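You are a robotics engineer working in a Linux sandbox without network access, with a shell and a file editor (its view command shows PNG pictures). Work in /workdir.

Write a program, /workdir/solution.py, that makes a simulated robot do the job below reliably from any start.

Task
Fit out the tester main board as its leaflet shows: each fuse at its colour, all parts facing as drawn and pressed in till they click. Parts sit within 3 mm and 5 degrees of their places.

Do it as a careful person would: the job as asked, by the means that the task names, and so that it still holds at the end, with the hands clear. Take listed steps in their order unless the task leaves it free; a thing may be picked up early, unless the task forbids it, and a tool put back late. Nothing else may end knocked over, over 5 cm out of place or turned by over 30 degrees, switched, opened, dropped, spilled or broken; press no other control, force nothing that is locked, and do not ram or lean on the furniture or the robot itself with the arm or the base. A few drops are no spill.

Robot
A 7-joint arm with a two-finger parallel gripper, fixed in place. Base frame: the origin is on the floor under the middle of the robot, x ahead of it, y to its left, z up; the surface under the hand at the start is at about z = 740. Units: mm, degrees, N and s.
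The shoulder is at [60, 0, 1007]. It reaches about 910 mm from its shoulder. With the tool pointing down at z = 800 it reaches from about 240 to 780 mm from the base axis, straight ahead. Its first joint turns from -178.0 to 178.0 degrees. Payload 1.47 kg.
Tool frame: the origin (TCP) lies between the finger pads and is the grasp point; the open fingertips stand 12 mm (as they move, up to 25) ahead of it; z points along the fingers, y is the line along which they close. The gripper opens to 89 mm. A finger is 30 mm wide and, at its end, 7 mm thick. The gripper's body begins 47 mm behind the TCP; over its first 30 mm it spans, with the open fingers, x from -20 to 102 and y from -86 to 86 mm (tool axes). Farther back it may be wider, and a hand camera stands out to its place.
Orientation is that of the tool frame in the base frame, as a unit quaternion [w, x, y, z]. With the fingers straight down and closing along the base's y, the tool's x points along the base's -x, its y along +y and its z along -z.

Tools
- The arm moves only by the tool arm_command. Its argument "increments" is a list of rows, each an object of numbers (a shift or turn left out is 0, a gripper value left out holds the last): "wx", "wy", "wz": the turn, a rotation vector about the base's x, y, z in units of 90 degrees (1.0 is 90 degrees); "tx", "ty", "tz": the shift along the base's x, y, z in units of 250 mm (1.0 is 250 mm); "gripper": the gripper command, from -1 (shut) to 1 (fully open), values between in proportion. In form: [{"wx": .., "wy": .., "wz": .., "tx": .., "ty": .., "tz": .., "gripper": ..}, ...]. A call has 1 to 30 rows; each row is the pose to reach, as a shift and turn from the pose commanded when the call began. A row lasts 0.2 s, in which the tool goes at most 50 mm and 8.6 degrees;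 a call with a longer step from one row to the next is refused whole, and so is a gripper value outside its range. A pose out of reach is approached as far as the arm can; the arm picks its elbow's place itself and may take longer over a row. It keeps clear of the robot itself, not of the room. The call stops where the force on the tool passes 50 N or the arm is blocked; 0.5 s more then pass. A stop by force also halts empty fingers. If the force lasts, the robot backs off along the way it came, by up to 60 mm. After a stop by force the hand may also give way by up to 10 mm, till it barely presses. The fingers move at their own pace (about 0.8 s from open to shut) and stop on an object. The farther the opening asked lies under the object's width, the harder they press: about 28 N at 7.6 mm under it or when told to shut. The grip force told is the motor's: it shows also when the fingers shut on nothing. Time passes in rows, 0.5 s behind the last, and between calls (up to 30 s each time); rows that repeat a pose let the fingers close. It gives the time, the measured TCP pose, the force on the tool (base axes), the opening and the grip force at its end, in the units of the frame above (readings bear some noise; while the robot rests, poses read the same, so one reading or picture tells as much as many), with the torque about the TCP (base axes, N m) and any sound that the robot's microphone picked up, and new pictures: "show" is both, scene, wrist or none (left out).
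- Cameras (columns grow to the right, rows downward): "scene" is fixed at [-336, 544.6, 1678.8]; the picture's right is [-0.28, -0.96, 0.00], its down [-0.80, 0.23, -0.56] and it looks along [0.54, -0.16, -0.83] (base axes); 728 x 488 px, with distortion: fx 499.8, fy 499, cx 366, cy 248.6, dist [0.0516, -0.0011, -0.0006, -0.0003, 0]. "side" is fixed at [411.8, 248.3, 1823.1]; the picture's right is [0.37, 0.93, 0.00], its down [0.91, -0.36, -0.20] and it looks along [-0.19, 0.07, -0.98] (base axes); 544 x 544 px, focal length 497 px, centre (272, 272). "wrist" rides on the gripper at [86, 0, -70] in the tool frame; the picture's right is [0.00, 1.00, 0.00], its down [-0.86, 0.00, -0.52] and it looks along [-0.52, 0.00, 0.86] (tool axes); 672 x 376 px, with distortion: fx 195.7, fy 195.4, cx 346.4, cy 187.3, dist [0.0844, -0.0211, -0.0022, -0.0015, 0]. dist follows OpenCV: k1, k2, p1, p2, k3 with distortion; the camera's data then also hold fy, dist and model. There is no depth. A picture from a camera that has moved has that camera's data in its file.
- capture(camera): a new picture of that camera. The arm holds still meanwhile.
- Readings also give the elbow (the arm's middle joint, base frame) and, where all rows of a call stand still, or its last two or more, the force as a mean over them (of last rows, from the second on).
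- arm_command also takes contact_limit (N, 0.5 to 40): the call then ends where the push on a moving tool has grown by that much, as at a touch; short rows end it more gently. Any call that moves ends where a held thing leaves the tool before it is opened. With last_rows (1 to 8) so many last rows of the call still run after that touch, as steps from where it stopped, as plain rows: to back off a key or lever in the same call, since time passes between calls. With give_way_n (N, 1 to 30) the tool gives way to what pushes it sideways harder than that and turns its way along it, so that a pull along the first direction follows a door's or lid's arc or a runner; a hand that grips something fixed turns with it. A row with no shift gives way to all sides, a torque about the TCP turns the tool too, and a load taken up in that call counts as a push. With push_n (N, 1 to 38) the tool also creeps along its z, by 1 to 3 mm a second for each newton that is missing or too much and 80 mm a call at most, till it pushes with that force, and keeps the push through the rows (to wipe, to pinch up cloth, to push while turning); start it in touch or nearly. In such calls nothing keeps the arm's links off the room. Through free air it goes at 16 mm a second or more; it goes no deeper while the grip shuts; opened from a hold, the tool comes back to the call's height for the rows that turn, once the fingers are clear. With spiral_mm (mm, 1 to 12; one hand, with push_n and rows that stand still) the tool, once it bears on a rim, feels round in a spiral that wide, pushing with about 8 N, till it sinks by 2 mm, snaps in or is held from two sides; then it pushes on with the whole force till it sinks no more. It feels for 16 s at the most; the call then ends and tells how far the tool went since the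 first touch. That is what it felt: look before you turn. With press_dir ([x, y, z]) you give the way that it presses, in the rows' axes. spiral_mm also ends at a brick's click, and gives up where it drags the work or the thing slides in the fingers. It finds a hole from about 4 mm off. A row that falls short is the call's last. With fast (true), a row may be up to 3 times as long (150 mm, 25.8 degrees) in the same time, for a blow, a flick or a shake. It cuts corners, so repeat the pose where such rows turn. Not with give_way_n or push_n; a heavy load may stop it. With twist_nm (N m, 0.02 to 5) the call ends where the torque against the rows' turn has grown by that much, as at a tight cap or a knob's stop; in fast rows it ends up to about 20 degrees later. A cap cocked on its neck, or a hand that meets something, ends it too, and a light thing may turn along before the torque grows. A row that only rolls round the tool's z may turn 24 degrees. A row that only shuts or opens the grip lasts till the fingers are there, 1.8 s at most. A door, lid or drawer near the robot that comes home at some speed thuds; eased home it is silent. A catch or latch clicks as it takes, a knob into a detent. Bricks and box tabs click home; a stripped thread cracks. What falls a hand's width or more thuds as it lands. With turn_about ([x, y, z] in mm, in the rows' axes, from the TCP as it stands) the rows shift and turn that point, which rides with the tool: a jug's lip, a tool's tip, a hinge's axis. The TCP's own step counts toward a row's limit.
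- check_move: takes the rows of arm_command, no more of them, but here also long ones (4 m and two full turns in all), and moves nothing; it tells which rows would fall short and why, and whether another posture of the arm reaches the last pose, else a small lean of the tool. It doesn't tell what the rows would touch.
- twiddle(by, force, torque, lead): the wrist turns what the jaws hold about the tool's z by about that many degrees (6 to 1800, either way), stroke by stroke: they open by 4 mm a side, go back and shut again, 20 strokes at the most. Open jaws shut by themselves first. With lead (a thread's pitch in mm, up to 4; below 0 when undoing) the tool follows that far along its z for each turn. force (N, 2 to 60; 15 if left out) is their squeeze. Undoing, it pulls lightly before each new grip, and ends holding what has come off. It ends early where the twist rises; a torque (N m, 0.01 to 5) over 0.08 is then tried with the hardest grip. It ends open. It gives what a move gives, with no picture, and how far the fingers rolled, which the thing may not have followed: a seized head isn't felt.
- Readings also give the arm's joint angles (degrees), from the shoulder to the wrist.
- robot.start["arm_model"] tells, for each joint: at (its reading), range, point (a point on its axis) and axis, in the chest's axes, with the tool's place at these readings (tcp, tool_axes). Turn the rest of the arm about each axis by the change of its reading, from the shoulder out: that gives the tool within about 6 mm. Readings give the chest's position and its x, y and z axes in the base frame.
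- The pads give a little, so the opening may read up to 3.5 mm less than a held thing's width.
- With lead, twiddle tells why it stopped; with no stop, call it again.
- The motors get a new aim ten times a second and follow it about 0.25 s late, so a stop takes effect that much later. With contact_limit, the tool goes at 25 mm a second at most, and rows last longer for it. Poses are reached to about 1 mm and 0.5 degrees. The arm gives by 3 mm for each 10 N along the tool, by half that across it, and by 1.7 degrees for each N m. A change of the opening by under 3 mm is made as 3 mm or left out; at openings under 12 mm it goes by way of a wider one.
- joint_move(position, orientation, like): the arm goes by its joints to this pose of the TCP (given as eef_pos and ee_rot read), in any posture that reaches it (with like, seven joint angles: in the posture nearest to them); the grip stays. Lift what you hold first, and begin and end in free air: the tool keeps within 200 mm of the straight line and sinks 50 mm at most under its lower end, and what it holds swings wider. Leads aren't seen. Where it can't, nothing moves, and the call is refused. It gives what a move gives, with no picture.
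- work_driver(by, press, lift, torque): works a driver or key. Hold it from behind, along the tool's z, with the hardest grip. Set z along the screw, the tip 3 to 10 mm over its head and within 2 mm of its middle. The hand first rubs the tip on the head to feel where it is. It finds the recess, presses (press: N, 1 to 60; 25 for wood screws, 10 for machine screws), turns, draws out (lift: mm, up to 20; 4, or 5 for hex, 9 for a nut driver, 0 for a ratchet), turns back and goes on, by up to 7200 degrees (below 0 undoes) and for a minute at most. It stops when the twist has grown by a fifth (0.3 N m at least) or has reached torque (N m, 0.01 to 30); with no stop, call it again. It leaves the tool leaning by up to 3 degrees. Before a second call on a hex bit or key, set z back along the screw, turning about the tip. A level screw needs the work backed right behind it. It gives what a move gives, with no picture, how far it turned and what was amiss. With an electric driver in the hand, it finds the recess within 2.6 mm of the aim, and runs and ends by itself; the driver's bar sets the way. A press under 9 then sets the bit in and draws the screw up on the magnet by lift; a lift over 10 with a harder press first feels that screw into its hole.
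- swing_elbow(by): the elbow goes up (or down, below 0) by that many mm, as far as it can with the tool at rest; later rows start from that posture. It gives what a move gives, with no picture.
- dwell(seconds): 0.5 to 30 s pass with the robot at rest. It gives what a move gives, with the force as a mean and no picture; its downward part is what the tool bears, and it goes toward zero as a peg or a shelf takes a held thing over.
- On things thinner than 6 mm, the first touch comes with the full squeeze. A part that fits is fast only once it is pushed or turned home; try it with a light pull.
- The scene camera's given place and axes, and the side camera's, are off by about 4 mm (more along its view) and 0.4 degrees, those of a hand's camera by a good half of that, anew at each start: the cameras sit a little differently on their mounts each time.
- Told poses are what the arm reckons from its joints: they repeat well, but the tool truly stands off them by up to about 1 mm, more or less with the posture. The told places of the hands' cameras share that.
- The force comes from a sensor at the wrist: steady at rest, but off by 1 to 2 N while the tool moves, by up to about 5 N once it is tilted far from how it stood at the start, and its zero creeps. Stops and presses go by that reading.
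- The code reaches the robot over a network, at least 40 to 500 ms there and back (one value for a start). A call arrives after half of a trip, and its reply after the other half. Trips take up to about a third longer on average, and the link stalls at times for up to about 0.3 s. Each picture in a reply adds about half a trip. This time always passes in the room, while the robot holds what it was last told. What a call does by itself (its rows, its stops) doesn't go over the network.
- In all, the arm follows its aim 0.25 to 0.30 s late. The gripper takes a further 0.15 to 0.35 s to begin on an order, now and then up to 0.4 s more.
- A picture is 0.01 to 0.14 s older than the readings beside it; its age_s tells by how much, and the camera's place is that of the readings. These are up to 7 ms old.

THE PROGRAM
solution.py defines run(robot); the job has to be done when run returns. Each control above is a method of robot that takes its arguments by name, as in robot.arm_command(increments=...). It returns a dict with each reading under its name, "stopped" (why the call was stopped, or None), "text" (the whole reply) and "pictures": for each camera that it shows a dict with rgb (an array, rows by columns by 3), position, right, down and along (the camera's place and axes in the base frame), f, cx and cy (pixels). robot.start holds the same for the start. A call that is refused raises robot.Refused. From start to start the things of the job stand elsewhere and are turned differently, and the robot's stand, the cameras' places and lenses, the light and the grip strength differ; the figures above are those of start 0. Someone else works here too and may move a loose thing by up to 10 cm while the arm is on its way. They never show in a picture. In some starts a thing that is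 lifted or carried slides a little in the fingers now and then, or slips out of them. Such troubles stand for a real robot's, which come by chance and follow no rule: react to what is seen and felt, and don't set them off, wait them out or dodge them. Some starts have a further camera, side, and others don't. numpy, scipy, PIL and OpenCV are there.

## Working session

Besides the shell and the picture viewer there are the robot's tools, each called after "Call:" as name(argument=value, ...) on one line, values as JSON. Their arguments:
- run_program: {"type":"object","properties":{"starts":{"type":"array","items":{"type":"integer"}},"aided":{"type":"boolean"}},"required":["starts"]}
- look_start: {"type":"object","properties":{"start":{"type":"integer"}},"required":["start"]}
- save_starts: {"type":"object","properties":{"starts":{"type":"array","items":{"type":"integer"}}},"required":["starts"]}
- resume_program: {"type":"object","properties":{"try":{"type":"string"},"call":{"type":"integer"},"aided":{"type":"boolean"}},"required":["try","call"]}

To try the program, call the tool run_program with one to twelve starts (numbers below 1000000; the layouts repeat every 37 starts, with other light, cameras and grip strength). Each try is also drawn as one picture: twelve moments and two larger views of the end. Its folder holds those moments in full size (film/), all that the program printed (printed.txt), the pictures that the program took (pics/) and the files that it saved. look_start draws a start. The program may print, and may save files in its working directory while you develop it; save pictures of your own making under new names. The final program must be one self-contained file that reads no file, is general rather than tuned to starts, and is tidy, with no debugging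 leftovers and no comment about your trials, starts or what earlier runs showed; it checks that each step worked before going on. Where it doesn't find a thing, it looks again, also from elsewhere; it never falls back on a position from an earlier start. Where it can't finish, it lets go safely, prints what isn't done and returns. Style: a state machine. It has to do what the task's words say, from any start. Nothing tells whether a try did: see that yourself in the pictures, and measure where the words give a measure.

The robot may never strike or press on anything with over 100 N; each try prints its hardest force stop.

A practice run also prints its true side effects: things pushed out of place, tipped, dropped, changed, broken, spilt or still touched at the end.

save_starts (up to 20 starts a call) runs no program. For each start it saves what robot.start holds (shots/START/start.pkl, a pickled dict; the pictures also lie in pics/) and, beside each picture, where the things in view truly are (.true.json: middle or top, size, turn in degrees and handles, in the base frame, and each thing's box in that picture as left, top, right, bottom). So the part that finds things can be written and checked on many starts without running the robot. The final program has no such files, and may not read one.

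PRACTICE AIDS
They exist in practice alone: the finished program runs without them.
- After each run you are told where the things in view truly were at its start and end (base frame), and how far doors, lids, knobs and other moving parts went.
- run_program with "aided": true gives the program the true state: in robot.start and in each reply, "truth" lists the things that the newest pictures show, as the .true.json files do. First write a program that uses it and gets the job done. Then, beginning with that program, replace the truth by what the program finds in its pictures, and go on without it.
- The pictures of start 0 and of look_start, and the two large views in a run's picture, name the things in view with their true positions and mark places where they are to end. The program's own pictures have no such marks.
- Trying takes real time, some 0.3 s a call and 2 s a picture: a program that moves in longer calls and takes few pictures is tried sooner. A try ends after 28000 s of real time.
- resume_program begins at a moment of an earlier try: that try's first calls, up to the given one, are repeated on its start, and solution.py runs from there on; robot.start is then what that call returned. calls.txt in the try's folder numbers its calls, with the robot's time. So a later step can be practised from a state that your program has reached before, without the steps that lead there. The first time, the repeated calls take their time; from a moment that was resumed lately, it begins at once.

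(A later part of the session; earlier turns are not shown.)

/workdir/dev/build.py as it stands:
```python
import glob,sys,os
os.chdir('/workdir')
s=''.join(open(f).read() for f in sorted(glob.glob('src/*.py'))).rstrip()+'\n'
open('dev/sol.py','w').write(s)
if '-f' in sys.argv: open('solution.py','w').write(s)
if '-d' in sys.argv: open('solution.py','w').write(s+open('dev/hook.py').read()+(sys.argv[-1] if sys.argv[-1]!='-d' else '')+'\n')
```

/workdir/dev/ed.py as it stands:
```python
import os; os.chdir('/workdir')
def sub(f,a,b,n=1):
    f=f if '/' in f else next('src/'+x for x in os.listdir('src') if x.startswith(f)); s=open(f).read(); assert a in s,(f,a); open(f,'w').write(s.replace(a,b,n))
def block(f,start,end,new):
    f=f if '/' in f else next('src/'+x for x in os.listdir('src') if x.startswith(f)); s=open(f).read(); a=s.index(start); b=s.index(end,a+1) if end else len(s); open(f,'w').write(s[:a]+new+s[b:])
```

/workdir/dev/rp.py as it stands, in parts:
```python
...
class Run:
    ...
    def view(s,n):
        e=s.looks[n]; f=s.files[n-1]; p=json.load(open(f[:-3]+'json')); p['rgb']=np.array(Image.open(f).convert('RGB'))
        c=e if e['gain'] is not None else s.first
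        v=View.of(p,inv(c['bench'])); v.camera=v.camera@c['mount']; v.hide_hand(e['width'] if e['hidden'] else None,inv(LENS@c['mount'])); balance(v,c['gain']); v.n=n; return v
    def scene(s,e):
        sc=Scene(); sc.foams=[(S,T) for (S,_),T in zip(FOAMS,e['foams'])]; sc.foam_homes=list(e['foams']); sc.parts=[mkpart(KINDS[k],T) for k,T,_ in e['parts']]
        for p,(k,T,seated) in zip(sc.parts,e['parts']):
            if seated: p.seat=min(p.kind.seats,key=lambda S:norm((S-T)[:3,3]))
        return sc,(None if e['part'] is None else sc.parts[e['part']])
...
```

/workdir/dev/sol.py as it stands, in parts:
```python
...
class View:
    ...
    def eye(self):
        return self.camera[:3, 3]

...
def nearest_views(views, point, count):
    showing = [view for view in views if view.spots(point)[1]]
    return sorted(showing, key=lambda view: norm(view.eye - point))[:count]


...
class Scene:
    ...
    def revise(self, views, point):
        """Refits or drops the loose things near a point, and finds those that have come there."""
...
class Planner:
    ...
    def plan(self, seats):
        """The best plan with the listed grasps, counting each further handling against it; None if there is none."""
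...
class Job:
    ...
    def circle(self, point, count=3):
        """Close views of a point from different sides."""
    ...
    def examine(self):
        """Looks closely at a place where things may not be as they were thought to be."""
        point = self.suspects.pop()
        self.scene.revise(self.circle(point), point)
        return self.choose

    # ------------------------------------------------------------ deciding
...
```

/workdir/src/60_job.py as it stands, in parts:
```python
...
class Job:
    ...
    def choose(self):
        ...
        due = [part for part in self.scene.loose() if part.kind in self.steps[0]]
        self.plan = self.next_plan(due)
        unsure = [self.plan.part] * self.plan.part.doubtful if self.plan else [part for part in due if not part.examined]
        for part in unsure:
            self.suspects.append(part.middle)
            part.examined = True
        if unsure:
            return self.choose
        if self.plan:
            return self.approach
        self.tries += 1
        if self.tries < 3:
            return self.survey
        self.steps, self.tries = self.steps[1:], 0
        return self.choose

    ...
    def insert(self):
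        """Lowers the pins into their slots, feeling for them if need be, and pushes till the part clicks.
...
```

Call:
run_program(starts=[126,127,128,129,130,133,118,131])

```text
start 126: the program crashed; ended at 109 s after 93 calls; force stops 0; side effects: none; picture: runs/043_start126/film.png
truly, at the start (base frame, mm): load module middle [555.0, 244.0, 754.0], turned -32.0 degrees; load module middle [391.0, 383.0, 768.0], turned -159.0 degrees; load module middle [231.0, 245.0, 754.0], turned 41.0 degrees; load module middle [597.0, 318.0, 754.0], turned 127.0 degrees; blue relay middle [156.0, 744.0, 751.0], turned -53.0 degrees; blue relay middle [74.0, 729.0, 751.0], turned -10.0 degrees; blue relay middle [8.0, 682.0, 751.0], turned -35.0 degrees; blue relay middle [165.0, 555.0, 759.0], turned 34.0 degrees; green blade fuse middle [60.0, 454.0, 744.0], turned -41.0 degrees; red blade fuse middle [-51.0, 609.0, 744.0], turned -25.0 degrees; yellow blade fuse middle [90.0, 575.0, 765.0], turned -45.0 degrees; orange blade fuse middle [-106.0, 585.0, 744.0], turned 104.0 degrees; green terminal block middle [238.0, 518.0, 768.0], turned -143.0 degrees; green terminal block middle [336.0, 120.0, 747.0], turned 41.0 degrees; green terminal block middle [434.0, 128.0, 747.0], turned 150.0 degrees; green terminal block middle [370.0, 92.0, 747.0], turned -22.0 degrees
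truly, at the end (base frame, mm): load module middle [555.0, 244.0, 754.0], turned -32.0 degrees; load module middle [391.0, 383.0, 768.0], turned -159.0 degrees; load module middle [231.0, 245.0, 754.0], turned 41.0 degrees; load module middle [597.0, 318.0, 754.0], turned 127.0 degrees; blue relay middle [156.0, 744.0, 751.0], turned -53.0 degrees; blue relay middle [74.0, 729.0, 751.0], turned -10.0 degrees; blue relay middle [8.0, 682.0, 751.0], turned -35.0 degrees; blue relay middle [165.0, 555.0, 759.0], turned 34.0 degrees; green blade fuse middle [60.0, 454.0, 744.0], turned -41.0 degrees; red blade fuse middle [-51.0, 609.0, 744.0], turned -25.0 degrees; yellow blade fuse middle [90.0, 575.0, 765.0], turned -45.0 degrees; orange blade fuse middle [-106.0, 585.0, 744.0], turned 104.0 degrees; green terminal block middle [238.0, 518.0, 768.0], turned -143.0 degrees; green terminal block middle [336.0, 120.0, 747.0], turned 41.0 degrees; green terminal block middle [434.0, 128.0, 747.0], turned 150.0 degrees; green terminal block middle [370.0, 92.0, 747.0], turned -22.0 degrees
Traceback (most recent call last):
  File "solution.py", line 2266, in run
    try: _run(robot)
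         ~~~~^^^^^^^
  File "solution.py", line 2180, in run
    Job(robot).run()
    ~~~~~~~~~~~~~~^^
  File "solution.py", line 1766, in run
    state = state()
  File "solution.py", line 1889, in choose
    unsure = [self.plan.part] * self.plan.part.doubtful if self.plan else [part for part in due if not part.examined]
             ~~~~~~~~~~~~~~~~~^~~~~~~~~~~~~~~~~~~~~~~~~
TypeError: can't multiply sequence by non-int of type 'numpy.bool'

start 127: the program crashed; ended at 128 s after 93 calls; force stops 0; side effects: none; picture: runs/043_start127/film.png
truly, at the start (base frame, mm): load module middle [298.0, 290.0, 752.0], turned -51.0 degrees; load module middle [684.0, 290.0, 754.0], turned 57.0 degrees; load module middle [376.0, 432.0, 768.0], turned -137.0 degrees; load module middle [411.0, 132.0, 754.0], turned 7.0 degrees; blue relay middle [278.0, 545.0, 751.0], turned -122.0 degrees; blue relay middle [140.0, 703.0, 751.0], turned -178.0 degrees; blue relay middle [279.0, 693.0, 751.0], turned -167.0 degrees; blue relay middle [216.0, 328.0, 751.0], turned 115.0 degrees; green blade fuse middle [170.0, 513.0, 765.0], turned -45.0 degrees; red blade fuse middle [73.0, 580.0, 744.0], turned -137.0 degrees; yellow blade fuse middle [196.0, 540.0, 765.0], turned -45.0 degrees; orange blade fuse middle [106.0, 625.0, 744.0], turned 141.0 degrees; green terminal block middle [538.0, 100.0, 747.0], turned -135.0 degrees; green terminal block middle [620.0, 157.0, 747.0], turned 122.0 degrees; green terminal block middle [665.0, 338.0, 747.0], turned 154.0 degrees; green terminal block middle [485.0, 63.0, 747.0], turned 70.0 degrees
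truly, at the end (base frame, mm): load module middle [298.0, 290.0, 752.0], turned -51.0 degrees; load module middle [684.0, 290.0, 754.0], turned 57.0 degrees; load module middle [376.0, 432.0, 768.0], turned -137.0 degrees; load module middle [411.0, 132.0, 754.0], turned 7.0 degrees; blue relay middle [278.0, 545.0, 751.0], turned -122.0 degrees; blue relay middle [140.0, 703.0, 751.0], turned -178.0 degrees; blue relay middle [279.0, 693.0, 751.0], turned -167.0 degrees; blue relay middle [216.0, 328.0, 751.0], turned 115.0 degrees; green blade fuse middle [170.0, 513.0, 765.0], turned -45.0 degrees; red blade fuse middle [73.0, 580.0, 744.0], turned -137.0 degrees; yellow blade fuse middle [196.0, 540.0, 765.0], turned -45.0 degrees; orange blade fuse middle [106.0, 625.0, 744.0], turned 141.0 degrees; green terminal block middle [538.0, 100.0, 747.0], turned -135.0 degrees; green terminal block middle [620.0, 157.0, 747.0], turned 122.0 degrees; green terminal block middle [665.0, 338.0, 747.0], turned 154.0 degrees; green terminal block middle [485.0, 63.0, 747.0], turned 70.0 degrees
Traceback (most recent call last):
  File "solution.py", line 2266, in run
    try: _run(robot)
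         ~~~~^^^^^^^
  File "solution.py", line 2180, in run
    Job(robot).run()
    ~~~~~~~~~~~~~~^^
  File "solution.py", line 1766, in run
    state = state()
  File "solution.py", line 1889, in choose
    unsure = [self.plan.part] * self.plan.part.doubtful if self.plan else [part for part in due if not part.examined]
             ~~~~~~~~~~~~~~~~~^~~~~~~~~~~~~~~~~~~~~~~~~
TypeError: can't multiply sequence by non-int of type 'numpy.bool'

start 128: the program crashed; ended at 134 s after 93 calls; force stops 0; side effects: none; picture: runs/043_start128/film.png
truly, at the start (base frame, mm): load module middle [343.0, 118.0, 754.0], turned 159.0 degrees; load module middle [191.0, 264.0, 754.0], turned 15.0 degrees; load module middle [244.0, 214.0, 754.0], turned -74.0 degrees; load module middle [515.0, 397.0, 754.0], turned 155.0 degrees; blue relay middle [-102.0, 644.0, 751.0], turned 150.0 degrees; blue relay middle [-40.0, 484.0, 751.0], turned 145.0 degrees; blue relay middle [21.0, 493.0, 751.0], turned -16.0 degrees; blue relay middle [148.0, 744.0, 751.0], turned -165.0 degrees; green blade fuse middle [65.0, 533.0, 744.0], turned -55.0 degrees; red blade fuse middle [-3.0, 771.0, 744.0], turned 44.0 degrees; yellow blade fuse middle [54.0, 610.0, 765.0], turned -45.0 degrees; orange blade fuse middle [-46.0, 673.0, 744.0], turned -135.0 degrees; green terminal block middle [201.0, 478.0, 768.0], turned 58.0 degrees; green terminal block middle [168.0, 378.0, 749.0], turned 135.0 degrees; green terminal block middle [360.0, 367.0, 747.0], turned -36.0 degrees; green terminal block middle [348.0, 424.0, 761.0], turned -178.0 degrees
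truly, at the end (base frame, mm): load module middle [343.0, 118.0, 754.0], turned 159.0 degrees; load module middle [191.0, 264.0, 754.0], turned 15.0 degrees; load module middle [244.0, 214.0, 754.0], turned -74.0 degrees; load module middle [515.0, 397.0, 754.0], turned 155.0 degrees; blue relay middle [-102.0, 644.0, 751.0], turned 150.0 degrees; blue relay middle [-40.0, 484.0, 751.0], turned 145.0 degrees; blue relay middle [21.0, 493.0, 751.0], turned -16.0 degrees; blue relay middle [148.0, 744.0, 751.0], turned -165.0 degrees; green blade fuse middle [65.0, 533.0, 744.0], turned -55.0 degrees; red blade fuse middle [-3.0, 771.0, 744.0], turned 44.0 degrees; yellow blade fuse middle [54.0, 610.0, 765.0], turned -45.0 degrees; orange blade fuse middle [-46.0, 673.0, 744.0], turned -135.0 degrees; green terminal block middle [201.0, 478.0, 768.0], turned 58.0 degrees; green terminal block middle [168.0, 378.0, 749.0], turned 135.0 degrees; green terminal block middle [360.0, 367.0, 747.0], turned -36.0 degrees; green terminal block middle [348.0, 424.0, 761.0], turned -178.0 degrees
Traceback (most recent call last):
  File "solution.py", line 2266, in run
    try: _run(robot)
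         ~~~~^^^^^^^
  File "solution.py", line 2180, in run
    Job(robot).run()
    ~~~~~~~~~~~~~~^^
  File "solution.py", line 1766, in run
    state = state()
  File "solution.py", line 1889, in choose
    unsure = [self.plan.part] * self.plan.part.doubtful if self.plan else [part for part in due if not part.examined]
             ~~~~~~~~~~~~~~~~~^~~~~~~~~~~~~~~~~~~~~~~~~
TypeError: can't multiply sequence by non-int of type 'numpy.bool'

start 129: the program crashed; ended at 114 s after 94 calls; force stops 0; side effects: none; picture: runs/043_start129/film.png
truly, at the start (base frame, mm): load module middle [548.0, 319.0, 755.0], turned -124.0 degrees; load module middle [643.0, 170.0, 754.0], turned -9.0 degrees; load module middle [465.0, 500.0, 752.0], turned 136.0 degrees; load module middle [459.0, 129.0, 754.0], turned 146.0 degrees; blue relay middle [252.0, 537.0, 753.0], turned 132.0 degrees; blue relay middle [297.0, 368.0, 751.0], turned -166.0 degrees; blue relay middle [240.0, 366.0, 751.0], turned 148.0 degrees; blue relay middle [140.0, 689.0, 751.0], turned -28.0 degrees; green blade fuse middle [195.0, 447.0, 744.0], turned 24.0 degrees; red blade fuse middle [111.0, 635.0, 744.0], turned 89.0 degrees; yellow blade fuse middle [231.0, 575.0, 765.0], turned -45.0 degrees; orange blade fuse middle [78.0, 571.0, 744.0], turned 145.0 degrees; green terminal block middle [479.0, 403.0, 768.0], turned -45.0 degrees; green terminal block middle [330.0, 353.0, 749.0], turned 140.0 degrees; green terminal block middle [458.0, 304.0, 761.0], turned 102.0 degrees; green terminal block middle [686.0, 228.0, 747.0], turned 175.0 degrees
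truly, at the end (base frame, mm): load module middle [548.0, 319.0, 755.0], turned -124.0 degrees; load module middle [643.0, 170.0, 754.0], turned -9.0 degrees; load module middle [465.0, 500.0, 752.0], turned 136.0 degrees; load module middle [459.0, 129.0, 754.0], turned 146.0 degrees; blue relay middle [252.0, 537.0, 753.0], turned 132.0 degrees; blue relay middle [297.0, 368.0, 751.0], turned -166.0 degrees; blue relay middle [240.0, 366.0, 751.0], turned 148.0 degrees; blue relay middle [140.0, 689.0, 751.0], turned -28.0 degrees; green blade fuse middle [195.0, 447.0, 744.0], turned 24.0 degrees; red blade fuse middle [111.0, 635.0, 744.0], turned 89.0 degrees; yellow blade fuse middle [231.0, 575.0, 765.0], turned -45.0 degrees; orange blade fuse middle [78.0, 571.0, 744.0], turned 145.0 degrees; green terminal block middle [479.0, 403.0, 768.0], turned -45.0 degrees; green terminal block middle [330.0, 353.0, 749.0], turned 140.0 degrees; green terminal block middle [458.0, 304.0, 761.0], turned 102.0 degrees; green terminal block middle [686.0, 228.0, 747.0], turned 175.0 degrees
Traceback (most recent call last):
  File "solution.py", line 2266, in run
    try: _run(robot)
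         ~~~~^^^^^^^
  File "solution.py", line 2180, in run
    Job(robot).run()
    ~~~~~~~~~~~~~~^^
  File "solution.py", line 1766, in run
    state = state()
  File "solution.py", line 1889, in choose
    unsure = [self.plan.part] * self.plan.part.doubtful if self.plan else [part for part in due if not part.examined]
             ~~~~~~~~~~~~~~~~~^~~~~~~~~~~~~~~~~~~~~~~~~
TypeError: can't multiply sequence by non-int of type 'numpy.bool'

start 130: the program crashed; ended at 130 s after 93 calls; force stops 0; side effects: none; picture: runs/043_start130/film.png
truly, at the start (base frame, mm): load module middle [272.0, -92.0, 754.0], turned 119.0 degrees; load module middle [376.0, -26.0, 768.0], turned 129.0 degrees; load module middle [321.0, -259.0, 754.0], turned -152.0 degrees; load module middle [505.0, -169.0, 767.0], turned -93.0 degrees; blue relay middle [473.0, 217.0, 762.0], turned 144.0 degrees; blue relay middle [310.0, 106.0, 751.0], turned -168.0 degrees; blue relay middle [475.0, 438.0, 751.0], turned 77.0 degrees; blue relay middle [275.0, 247.0, 751.0], turned -123.0 degrees; green blade fuse middle [275.0, 314.0, 744.0], turned -23.0 degrees; red blade fuse middle [397.0, 403.0, 744.0], turned 141.0 degrees; yellow blade fuse middle [410.0, 247.0, 744.0], turned -51.0 degrees; orange blade fuse middle [287.0, 397.0, 744.0], turned 136.0 degrees; green terminal block middle [289.0, -195.0, 747.0], turned 77.0 degrees; green terminal block middle [551.0, -221.0, 747.0], turned -91.0 degrees; green terminal block middle [431.0, 64.0, 768.0], turned 83.0 degrees; green terminal block middle [324.0, -48.0, 747.0], turned 100.0 degrees
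truly, at the end (base frame, mm): load module middle [272.0, -92.0, 754.0], turned 119.0 degrees; load module middle [376.0, -26.0, 768.0], turned 129.0 degrees; load module middle [321.0, -259.0, 754.0], turned -152.0 degrees; load module middle [505.0, -169.0, 767.0], turned -93.0 degrees; blue relay middle [473.0, 217.0, 762.0], turned 144.0 degrees; blue relay middle [310.0, 106.0, 751.0], turned -168.0 degrees; blue relay middle [475.0, 438.0, 751.0], turned 77.0 degrees; blue relay middle [275.0, 247.0, 751.0], turned -123.0 degrees; green blade fuse middle [275.0, 314.0, 744.0], turned -23.0 degrees; red blade fuse middle [397.0, 403.0, 744.0], turned 141.0 degrees; yellow blade fuse middle [410.0, 247.0, 744.0], turned -51.0 degrees; orange blade fuse middle [287.0, 397.0, 744.0], turned 136.0 degrees; green terminal block middle [289.0, -195.0, 747.0], turned 77.0 degrees; green terminal block middle [551.0, -221.0, 747.0], turned -91.0 degrees; green terminal block middle [431.0, 64.0, 768.0], turned 83.0 degrees; green terminal block middle [324.0, -48.0, 747.0], turned 100.0 degrees
Traceback (most recent call last):
  File "solution.py", line 2266, in run
    try: _run(robot)
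         ~~~~^^^^^^^
  File "solution.py", line 2180, in run
    Job(robot).run()
    ~~~~~~~~~~~~~~^^
  File "solution.py", line 1766, in run
    state = state()
  File "solution.py", line 1889, in choose
    unsure = [self.plan.part] * self.plan.part.doubtful if self.plan else [part for part in due if not part.examined]
             ~~~~~~~~~~~~~~~~~^~~~~~~~~~~~~~~~~~~~~~~~~
TypeError: can't multiply sequence by non-int of type 'numpy.bool'

start 133: the program crashed; ended at 109 s after 93 calls; force stops 0; side effects: none; picture: runs/043_start133/film.png
truly, at the start (base frame, mm): load module middle [427.0, 211.0, 768.0], turned -142.0 degrees; load module middle [595.0, 71.0, 754.0], turned -45.0 degrees; load module middle [392.0, 80.0, 754.0], turned -170.0 degrees; load module middle [554.0, 255.0, 756.0], turned 23.0 degrees; blue relay middle [48.0, 481.0, 751.0], turned -119.0 degrees; blue relay middle [238.0, 665.0, 751.0], turned -138.0 degrees; blue relay middle [273.0, 345.0, 771.0], turned 132.0 degrees; blue relay middle [200.0, 261.0, 751.0], turned -41.0 degrees; green blade fuse middle [74.0, 356.0, 744.0], turned 142.0 degrees; red blade fuse middle [151.0, 514.0, 765.0], turned -45.0 degrees; yellow blade fuse middle [142.0, 335.0, 744.0], turned 44.0 degrees; orange blade fuse middle [126.0, 608.0, 744.0], turned 61.0 degrees; green terminal block middle [313.0, 165.0, 747.0], turned 56.0 degrees; green terminal block middle [642.0, 265.0, 747.0], turned -109.0 degrees; green terminal block middle [461.0, 175.0, 747.0], turned 128.0 degrees; green terminal block middle [355.0, 281.0, 768.0], turned 134.0 degrees
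truly, at the end (base frame, mm): load module middle [427.0, 211.0, 768.0], turned -142.0 degrees; load module middle [595.0, 71.0, 754.0], turned -45.0 degrees; load module middle [392.0, 80.0, 754.0], turned -170.0 degrees; load module middle [554.0, 255.0, 756.0], turned 23.0 degrees; blue relay middle [48.0, 481.0, 751.0], turned -119.0 degrees; blue relay middle [238.0, 665.0, 751.0], turned -138.0 degrees; blue relay middle [273.0, 345.0, 771.0], turned 132.0 degrees; blue relay middle [200.0, 261.0, 751.0], turned -41.0 degrees; green blade fuse middle [74.0, 356.0, 744.0], turned 142.0 degrees; red blade fuse middle [151.0, 514.0, 765.0], turned -45.0 degrees; yellow blade fuse middle [142.0, 335.0, 744.0], turned 44.0 degrees; orange blade fuse middle [126.0, 608.0, 744.0], turned 61.0 degrees; green terminal block middle [313.0, 165.0, 747.0], turned 56.0 degrees; green terminal block middle [642.0, 265.0, 747.0], turned -109.0 degrees; green terminal block middle [461.0, 175.0, 747.0], turned 128.0 degrees; green terminal block middle [355.0, 281.0, 768.0], turned 134.0 degrees
Traceback (most recent call last):
  File "solution.py", line 2266, in run
    try: _run(robot)
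         ~~~~^^^^^^^
  File "solution.py", line 2180, in run
    Job(robot).run()
    ~~~~~~~~~~~~~~^^
  File "solution.py", line 1766, in run
    state = state()
  File "solution.py", line 1889, in choose
    unsure = [self.plan.part] * self.plan.part.doubtful if self.plan else [part for part in due if not part.examined]
             ~~~~~~~~~~~~~~~~~^~~~~~~~~~~~~~~~~~~~~~~~~
TypeError: can't multiply sequence by non-int of type 'numpy.bool'

start 118: the program crashed; ended at 142 s after 93 calls; force stops 0; side effects: none; picture: runs/043_start118/film.png
truly, at the start (base frame, mm): load module middle [556.0, 337.0, 752.0], turned 135.0 degrees; load module middle [482.0, 98.0, 754.0], turned 88.0 degrees; load module middle [721.0, 250.0, 754.0], turned -129.0 degrees; load module middle [486.0, 213.0, 756.0], turned -169.0 degrees; blue relay middle [306.0, 633.0, 751.0], turned -139.0 degrees; blue relay middle [393.0, 212.0, 751.0], turned -144.0 degrees; blue relay middle [52.0, 516.0, 751.0], turned -41.0 degrees; blue relay middle [179.0, 640.0, 751.0], turned 126.0 degrees; green blade fuse middle [195.0, 367.0, 744.0], turned 146.0 degrees; red blade fuse middle [169.0, 549.0, 765.0], turned 51.0 degrees; yellow blade fuse middle [290.0, 475.0, 750.0], turned 32.0 degrees; orange blade fuse middle [158.0, 612.0, 744.0], turned 7.0 degrees; green terminal block middle [563.0, 272.0, 747.0], turned -54.0 degrees; green terminal block middle [657.0, 283.0, 747.0], turned 55.0 degrees; green terminal block middle [370.0, 251.0, 755.0], turned 46.0 degrees; green terminal block middle [649.0, 68.0, 747.0], turned -161.0 degrees
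truly, at the end (base frame, mm): load module middle [556.0, 337.0, 752.0], turned 135.0 degrees; load module middle [482.0, 98.0, 754.0], turned 88.0 degrees; load module middle [721.0, 250.0, 754.0], turned -129.0 degrees; load module middle [486.0, 213.0, 756.0], turned -169.0 degrees; blue relay middle [306.0, 633.0, 751.0], turned -139.0 degrees; blue relay middle [393.0, 212.0, 751.0], turned -144.0 degrees; blue relay middle [52.0, 516.0, 751.0], turned -41.0 degrees; blue relay middle [179.0, 640.0, 751.0], turned 126.0 degrees; green blade fuse middle [195.0, 367.0, 744.0], turned 146.0 degrees; red blade fuse middle [169.0, 549.0, 765.0], turned 51.0 degrees; yellow blade fuse middle [290.0, 475.0, 750.0], turned 32.0 degrees; orange blade fuse middle [158.0, 612.0, 744.0], turned 7.0 degrees; green terminal block middle [563.0, 272.0, 747.0], turned -54.0 degrees; green terminal block middle [657.0, 283.0, 747.0], turned 55.0 degrees; green terminal block middle [370.0, 251.0, 755.0], turned 46.0 degrees; green terminal block middle [649.0, 68.0, 747.0], turned -161.0 degrees
Traceback (most recent call last):
  File "solution.py", line 2266, in run
    try: _run(robot)
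         ~~~~^^^^^^^
  File "solution.py", line 2180, in run
    Job(robot).run()
    ~~~~~~~~~~~~~~^^
  File "solution.py", line 1766, in run
    state = state()
  File "solution.py", line 1889, in choose
    unsure = [self.plan.part] * self.plan.part.doubtful if self.plan else [part for part in due if not part.examined]
             ~~~~~~~~~~~~~~~~~^~~~~~~~~~~~~~~~~~~~~~~~~
TypeError: can't multiply sequence by non-int of type 'numpy.bool'

start 131: the program crashed; ended at 107 s after 93 calls; force stops 0; side effects: none; picture: runs/043_start131/film.png
truly, at the start (base frame, mm): load module middle [447.0, 157.0, 754.0], turned 18.0 degrees; load module middle [636.0, 226.0, 754.0], turned -158.0 degrees; load module middle [296.0, 308.0, 754.0], turned -70.0 degrees; load module middle [498.0, 345.0, 752.0], turned 32.0 degrees; blue relay middle [173.0, 742.0, 751.0], turned 129.0 degrees; blue relay middle [377.0, 569.0, 765.0], turned -129.0 degrees; blue relay middle [277.0, 598.0, 756.0], turned -144.0 degrees; blue relay middle [297.0, 779.0, 751.0], turned -89.0 degrees; green blade fuse middle [138.0, 583.0, 765.0], turned 45.0 degrees; red blade fuse middle [151.0, 655.0, 765.0], turned -45.0 degrees; yellow blade fuse middle [256.0, 377.0, 744.0], turned -129.0 degrees; orange blade fuse middle [12.0, 607.0, 744.0], turned 30.0 degrees; green terminal block middle [659.0, 389.0, 747.0], turned -16.0 degrees; green terminal block middle [406.0, 370.0, 761.0], turned 122.0 degrees; green terminal block middle [543.0, 156.0, 747.0], turned -154.0 degrees; green terminal block middle [701.0, 319.0, 747.0], turned 69.0 degrees
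truly, at the end (base frame, mm): load module middle [447.0, 157.0, 754.0], turned 18.0 degrees; load module middle [636.0, 226.0, 754.0], turned -158.0 degrees; load module middle [296.0, 308.0, 754.0], turned -70.0 degrees; load module middle [498.0, 345.0, 752.0], turned 32.0 degrees; blue relay middle [173.0, 742.0, 751.0], turned 129.0 degrees; blue relay middle [377.0, 569.0, 765.0], turned -129.0 degrees; blue relay middle [277.0, 598.0, 756.0], turned -144.0 degrees; blue relay middle [297.0, 779.0, 751.0], turned -89.0 degrees; green blade fuse middle [138.0, 583.0, 765.0], turned 45.0 degrees; red blade fuse middle [151.0, 655.0, 765.0], turned -45.0 degrees; yellow blade fuse middle [256.0, 377.0, 744.0], turned -129.0 degrees; orange blade fuse middle [12.0, 607.0, 744.0], turned 30.0 degrees; green terminal block middle [659.0, 389.0, 747.0], turned -16.0 degrees; green terminal block middle [406.0, 370.0, 761.0], turned 122.0 degrees; green terminal block middle [543.0, 156.0, 747.0], turned -154.0 degrees; green terminal block middle [701.0, 319.0, 747.0], turned 69.0 degrees
Traceback (most recent call last):
  File "solution.py", line 2266, in run
    try: _run(robot)
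         ~~~~^^^^^^^
  File "solution.py", line 2180, in run
    Job(robot).run()
    ~~~~~~~~~~~~~~^^
  File "solution.py", line 1766, in run
    state = state()
  File "solution.py", line 1889, in choose
    unsure = [self.plan.part] * self.plan.part.doubtful if self.plan else [part for part in due if not part.examined]
             ~~~~~~~~~~~~~~~~~^~~~~~~~~~~~~~~~~~~~~~~~~
TypeError: can't multiply sequence by non-int of type 'numpy.bool'
```

```bash
cd /workdir; export OMP_NUM_THREADS=1 OPENBLAS_NUM_THREADS=1
python3 - <<'E'
import sys; sys.path.insert(0,'dev')
from ed import *
sub('60','''        unsure = [self.plan.part] * self.plan.part.doubtful if self.plan else [part for part in due if not part.examined]
''','''        if self.plan and not self.plan.part.doubtful:
            return self.approach
        unsure = [self.plan.part] if self.plan else [part for part in due if not part.examined]
''')
sub('60','''        if self.plan:
            return self.approach
        self.tries += 1''','''        self.tries += 1''')
E
python3 dev/build.py -d; sed -n '/def choose/,/handling a part/p' src/60_job.py; for d in runs/043*; do echo $d; grep -v "^  File\|^    \|Trace\|TypeE\|^$" $d/log.txt | cut -c1-170; done
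cd dev; cat > /tmp/p2.py <<'E'
from rp import *
import time
for d in sorted(glob.glob('/workdir/runs/043*')):
    r=Run(d.split('/')[-1]); e=r.first; sc,_=r.scene(e); V=[r.view(n) for n in sorted(r.looks)]
    print(d[-3:],'corner eyes',[v.eye.round().astype(int).tolist() for v in V[14:18]])
p=sc.parts[3]; t=time.time(); sc.revise(nearest_views(V,p.middle,3),p.middle); print(len(sc.parts),time.time()-t,p.fit.quality)
E
python3 - < /tmp/p2.py
```

```text
    def choose(self):
        """Picks the next thing to do, going by the leaflet's steps."""
        if self.troubles >= self.MOST_TROUBLES:
            return self.finish
        if self.suspects:
            return self.examine
        lost = any(self.scene.missing(kind) > 0 for step in self.steps for kind in step)
        if lost and not self.surveyed or self.setbacks >= 3:
            return self.survey
        while self.steps and not any(map(self.scene.free_seats, self.steps[0])):
            self.steps.pop(0)
        if not self.steps:
            return self.check
        for part in self.scene.loose():
            seat = self.scene.seat_under(part)
            if seat is not None and not part.pressed:
                self.plan = Plan(part, np.zeros((), GRASP), seat, seat, (None, None))
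                return self.press
        due = [part for part in self.scene.loose() if part.kind in self.steps[0]]
        self.plan = self.next_plan(due)
        if self.plan and not self.plan.part.doubtful:
            return self.approach
        unsure = [self.plan.part] if self.plan else [part for part in due if not part.examined]
        for part in unsure:
            self.suspects.append(part.middle)
            part.examined = True
        if unsure:
            return self.choose
        self.tries += 1
        if self.tries < 3:
            return self.survey
        self.steps, self.tries = self.steps[1:], 0
        return self.choose

    # ------------------------------------------------------------ handling a part
runs/043_start118
SURVEY 23 parts 17 cpu29 missing [] mount [-0.9,-0.5,-0.8,-0.1,-0.2,0.2]
[141s] PLAN load module [303,151,0] up[-0.0,-0.0,1.0] x h15 +14 7>8 s3.9 IN -108 cpu3 q 2.40 l 1171
END 141.30 pictures 23 cpu 41.91 troubles 0
runs/043_start126
  swing True [57,-1,7,140,2,31,-6] [38,-1,26,140,2,31,-6] []
  swing True [67,0,0,136,-0,44,19] [52,0,16,136,-0,44,19] []
SURVEY 23 parts 17 cpu31 missing [] mount [1.5,1.1,3.4,-0.1,0,0.1]
[108s] PLAN terminal block [-78,50,13] up[-0.0,-0.0,1.0] x h14 +14 0>0 s2.2 park[-90,-130]up[0,0,1] cpu1 q 3.41 l 393
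END 108.50 pictures 23 cpu 41.47 troubles 0
runs/043_start127
SURVEY 23 parts 17 cpu30 missing [] mount [1,-1.9,1.4,0,0.2,0]
[127s] PLAN load module [-19,36,14] up[0.0,0.9,0.5] x h8 +14 32>-30 s0.3 park[-155,-125]up[0,0,1] cpu1 q 3.28 l 888
END 127.30 pictures 23 cpu 40.87 troubles 0
runs/043_start128
SURVEY 23 parts 17 cpu25 missing [] mount [-1.8,1.4,1.6,-0.1,-0.1,0]
[133s] PLAN terminal block [-26,-5,13] up[0.0,-0.0,1.0] y h17 +14 0>0 s2.1 park[-75,-130]up[0,0,1] cpu1 q 3.63 l 340
END 133.40 pictures 23 cpu 37.11 troubles 0
runs/043_start129
SURVEY 23 parts 17 cpu25 missing [] mount [1.1,0.1,2.3,-0.1,-0.1,0.3]
[114s] PLAN terminal block [74,39,14] up[-0.0,0.0,1.0] x h15 +14 0>0 s2.5 park[160,-125]up[0,0,1] cpu1 q 3.57 l 116
END 114.20 pictures 23 cpu 36.72 troubles 0
runs/043_start130
  swing True [-8,0,-11,144,-111,25,135] [11,0,-30,144,-111,25,134] []
SURVEY 23 parts 17 cpu29 missing [] mount [0.4,1.1,0.8,-0.2,-0,-0.3]
[130s] PLAN terminal block [6,-4,13] up[-0.0,0.0,1.0] x h13 +14 -8>-8 s2.0 park[-355,-90]up[0,0,1] cpu1 q 3.84 l 350
END 129.70 pictures 23 cpu 40.17 troubles 0
runs/043_start131
  swing True [17,1,-3,137,5,32,-18] [34,1,-20,138,5,32,-19] []
SURVEY 23 parts 17 cpu28 missing [] mount [-0.6,0.9,-0.6,0.1,-0,0]
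[107s] PLAN load module [61,-158,0] up[0.0,0.0,1.0] x h14 +14 0>0 s3.7 IN -108 cpu4 q 2.90 l 1144
END 107.20 pictures 23 cpu 41.85 troubles 0
runs/043_start133
SURVEY 23 parts 17 cpu31 missing [] mount [-1.5,-0.9,-2.9,-0.1,0,-0.1]
[109s] PLAN terminal block [22,-35,14] up[0.0,-0.0,1.0] x h13 +14 8>8 s1.9 park[145,-125]up[0,0,1] cpu2 q 3.27 l 163
END 108.60 pictures 23 cpu 43.38 troubles 0
118 corner eyes [[-353, 25, 190], [-266, 59, 188], [255, 88, 189], [346, 63, 189]]
126 corner eyes [[-349, 16, 186], [-261, 52, 187], [260, 78, 186], [349, 53, 186]]
127 corner eyes [[-354, 21, 190], [-264, 57, 191], [257, 80, 189], [348, 56, 191]]
128 corner eyes [[-354, 23, 188], [-263, 59, 188], [254, 85, 187], [346, 60, 188]]
129 corner eyes [[-352, 25, 187], [-264, 61, 187], [257, 87, 188], [345, 61, 186]]
130 corner eyes [[-351, 36, 189], [-263, 67, 188], [256, 67, 189], [350, 35, 189]]
131 corner eyes [[-356, 20, 191], [-267, 55, 191], [251, 81, 191], [343, 55, 190]]
133 corner eyes [[-355, 18, 193], [-267, 53, 194], [252, 82, 192], [344, 54, 193]]
17 2.201202630996704 4.1172770961401355
```

```bash
cd /workdir; python3 - <<'E'
import sys; sys.path.insert(0,'dev')
from ed import *
sub('60','''        self.scene.revise(self.circle(point), point)
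''','''        self.scene.revise(self.circle(point), point)
        self.setbacks += 0.1
''')
E
python3 dev/build.py -d; rm -rf /tmp/src_ctx11; cp -r src /tmp/src_ctx11
```

```text
(no output)
```

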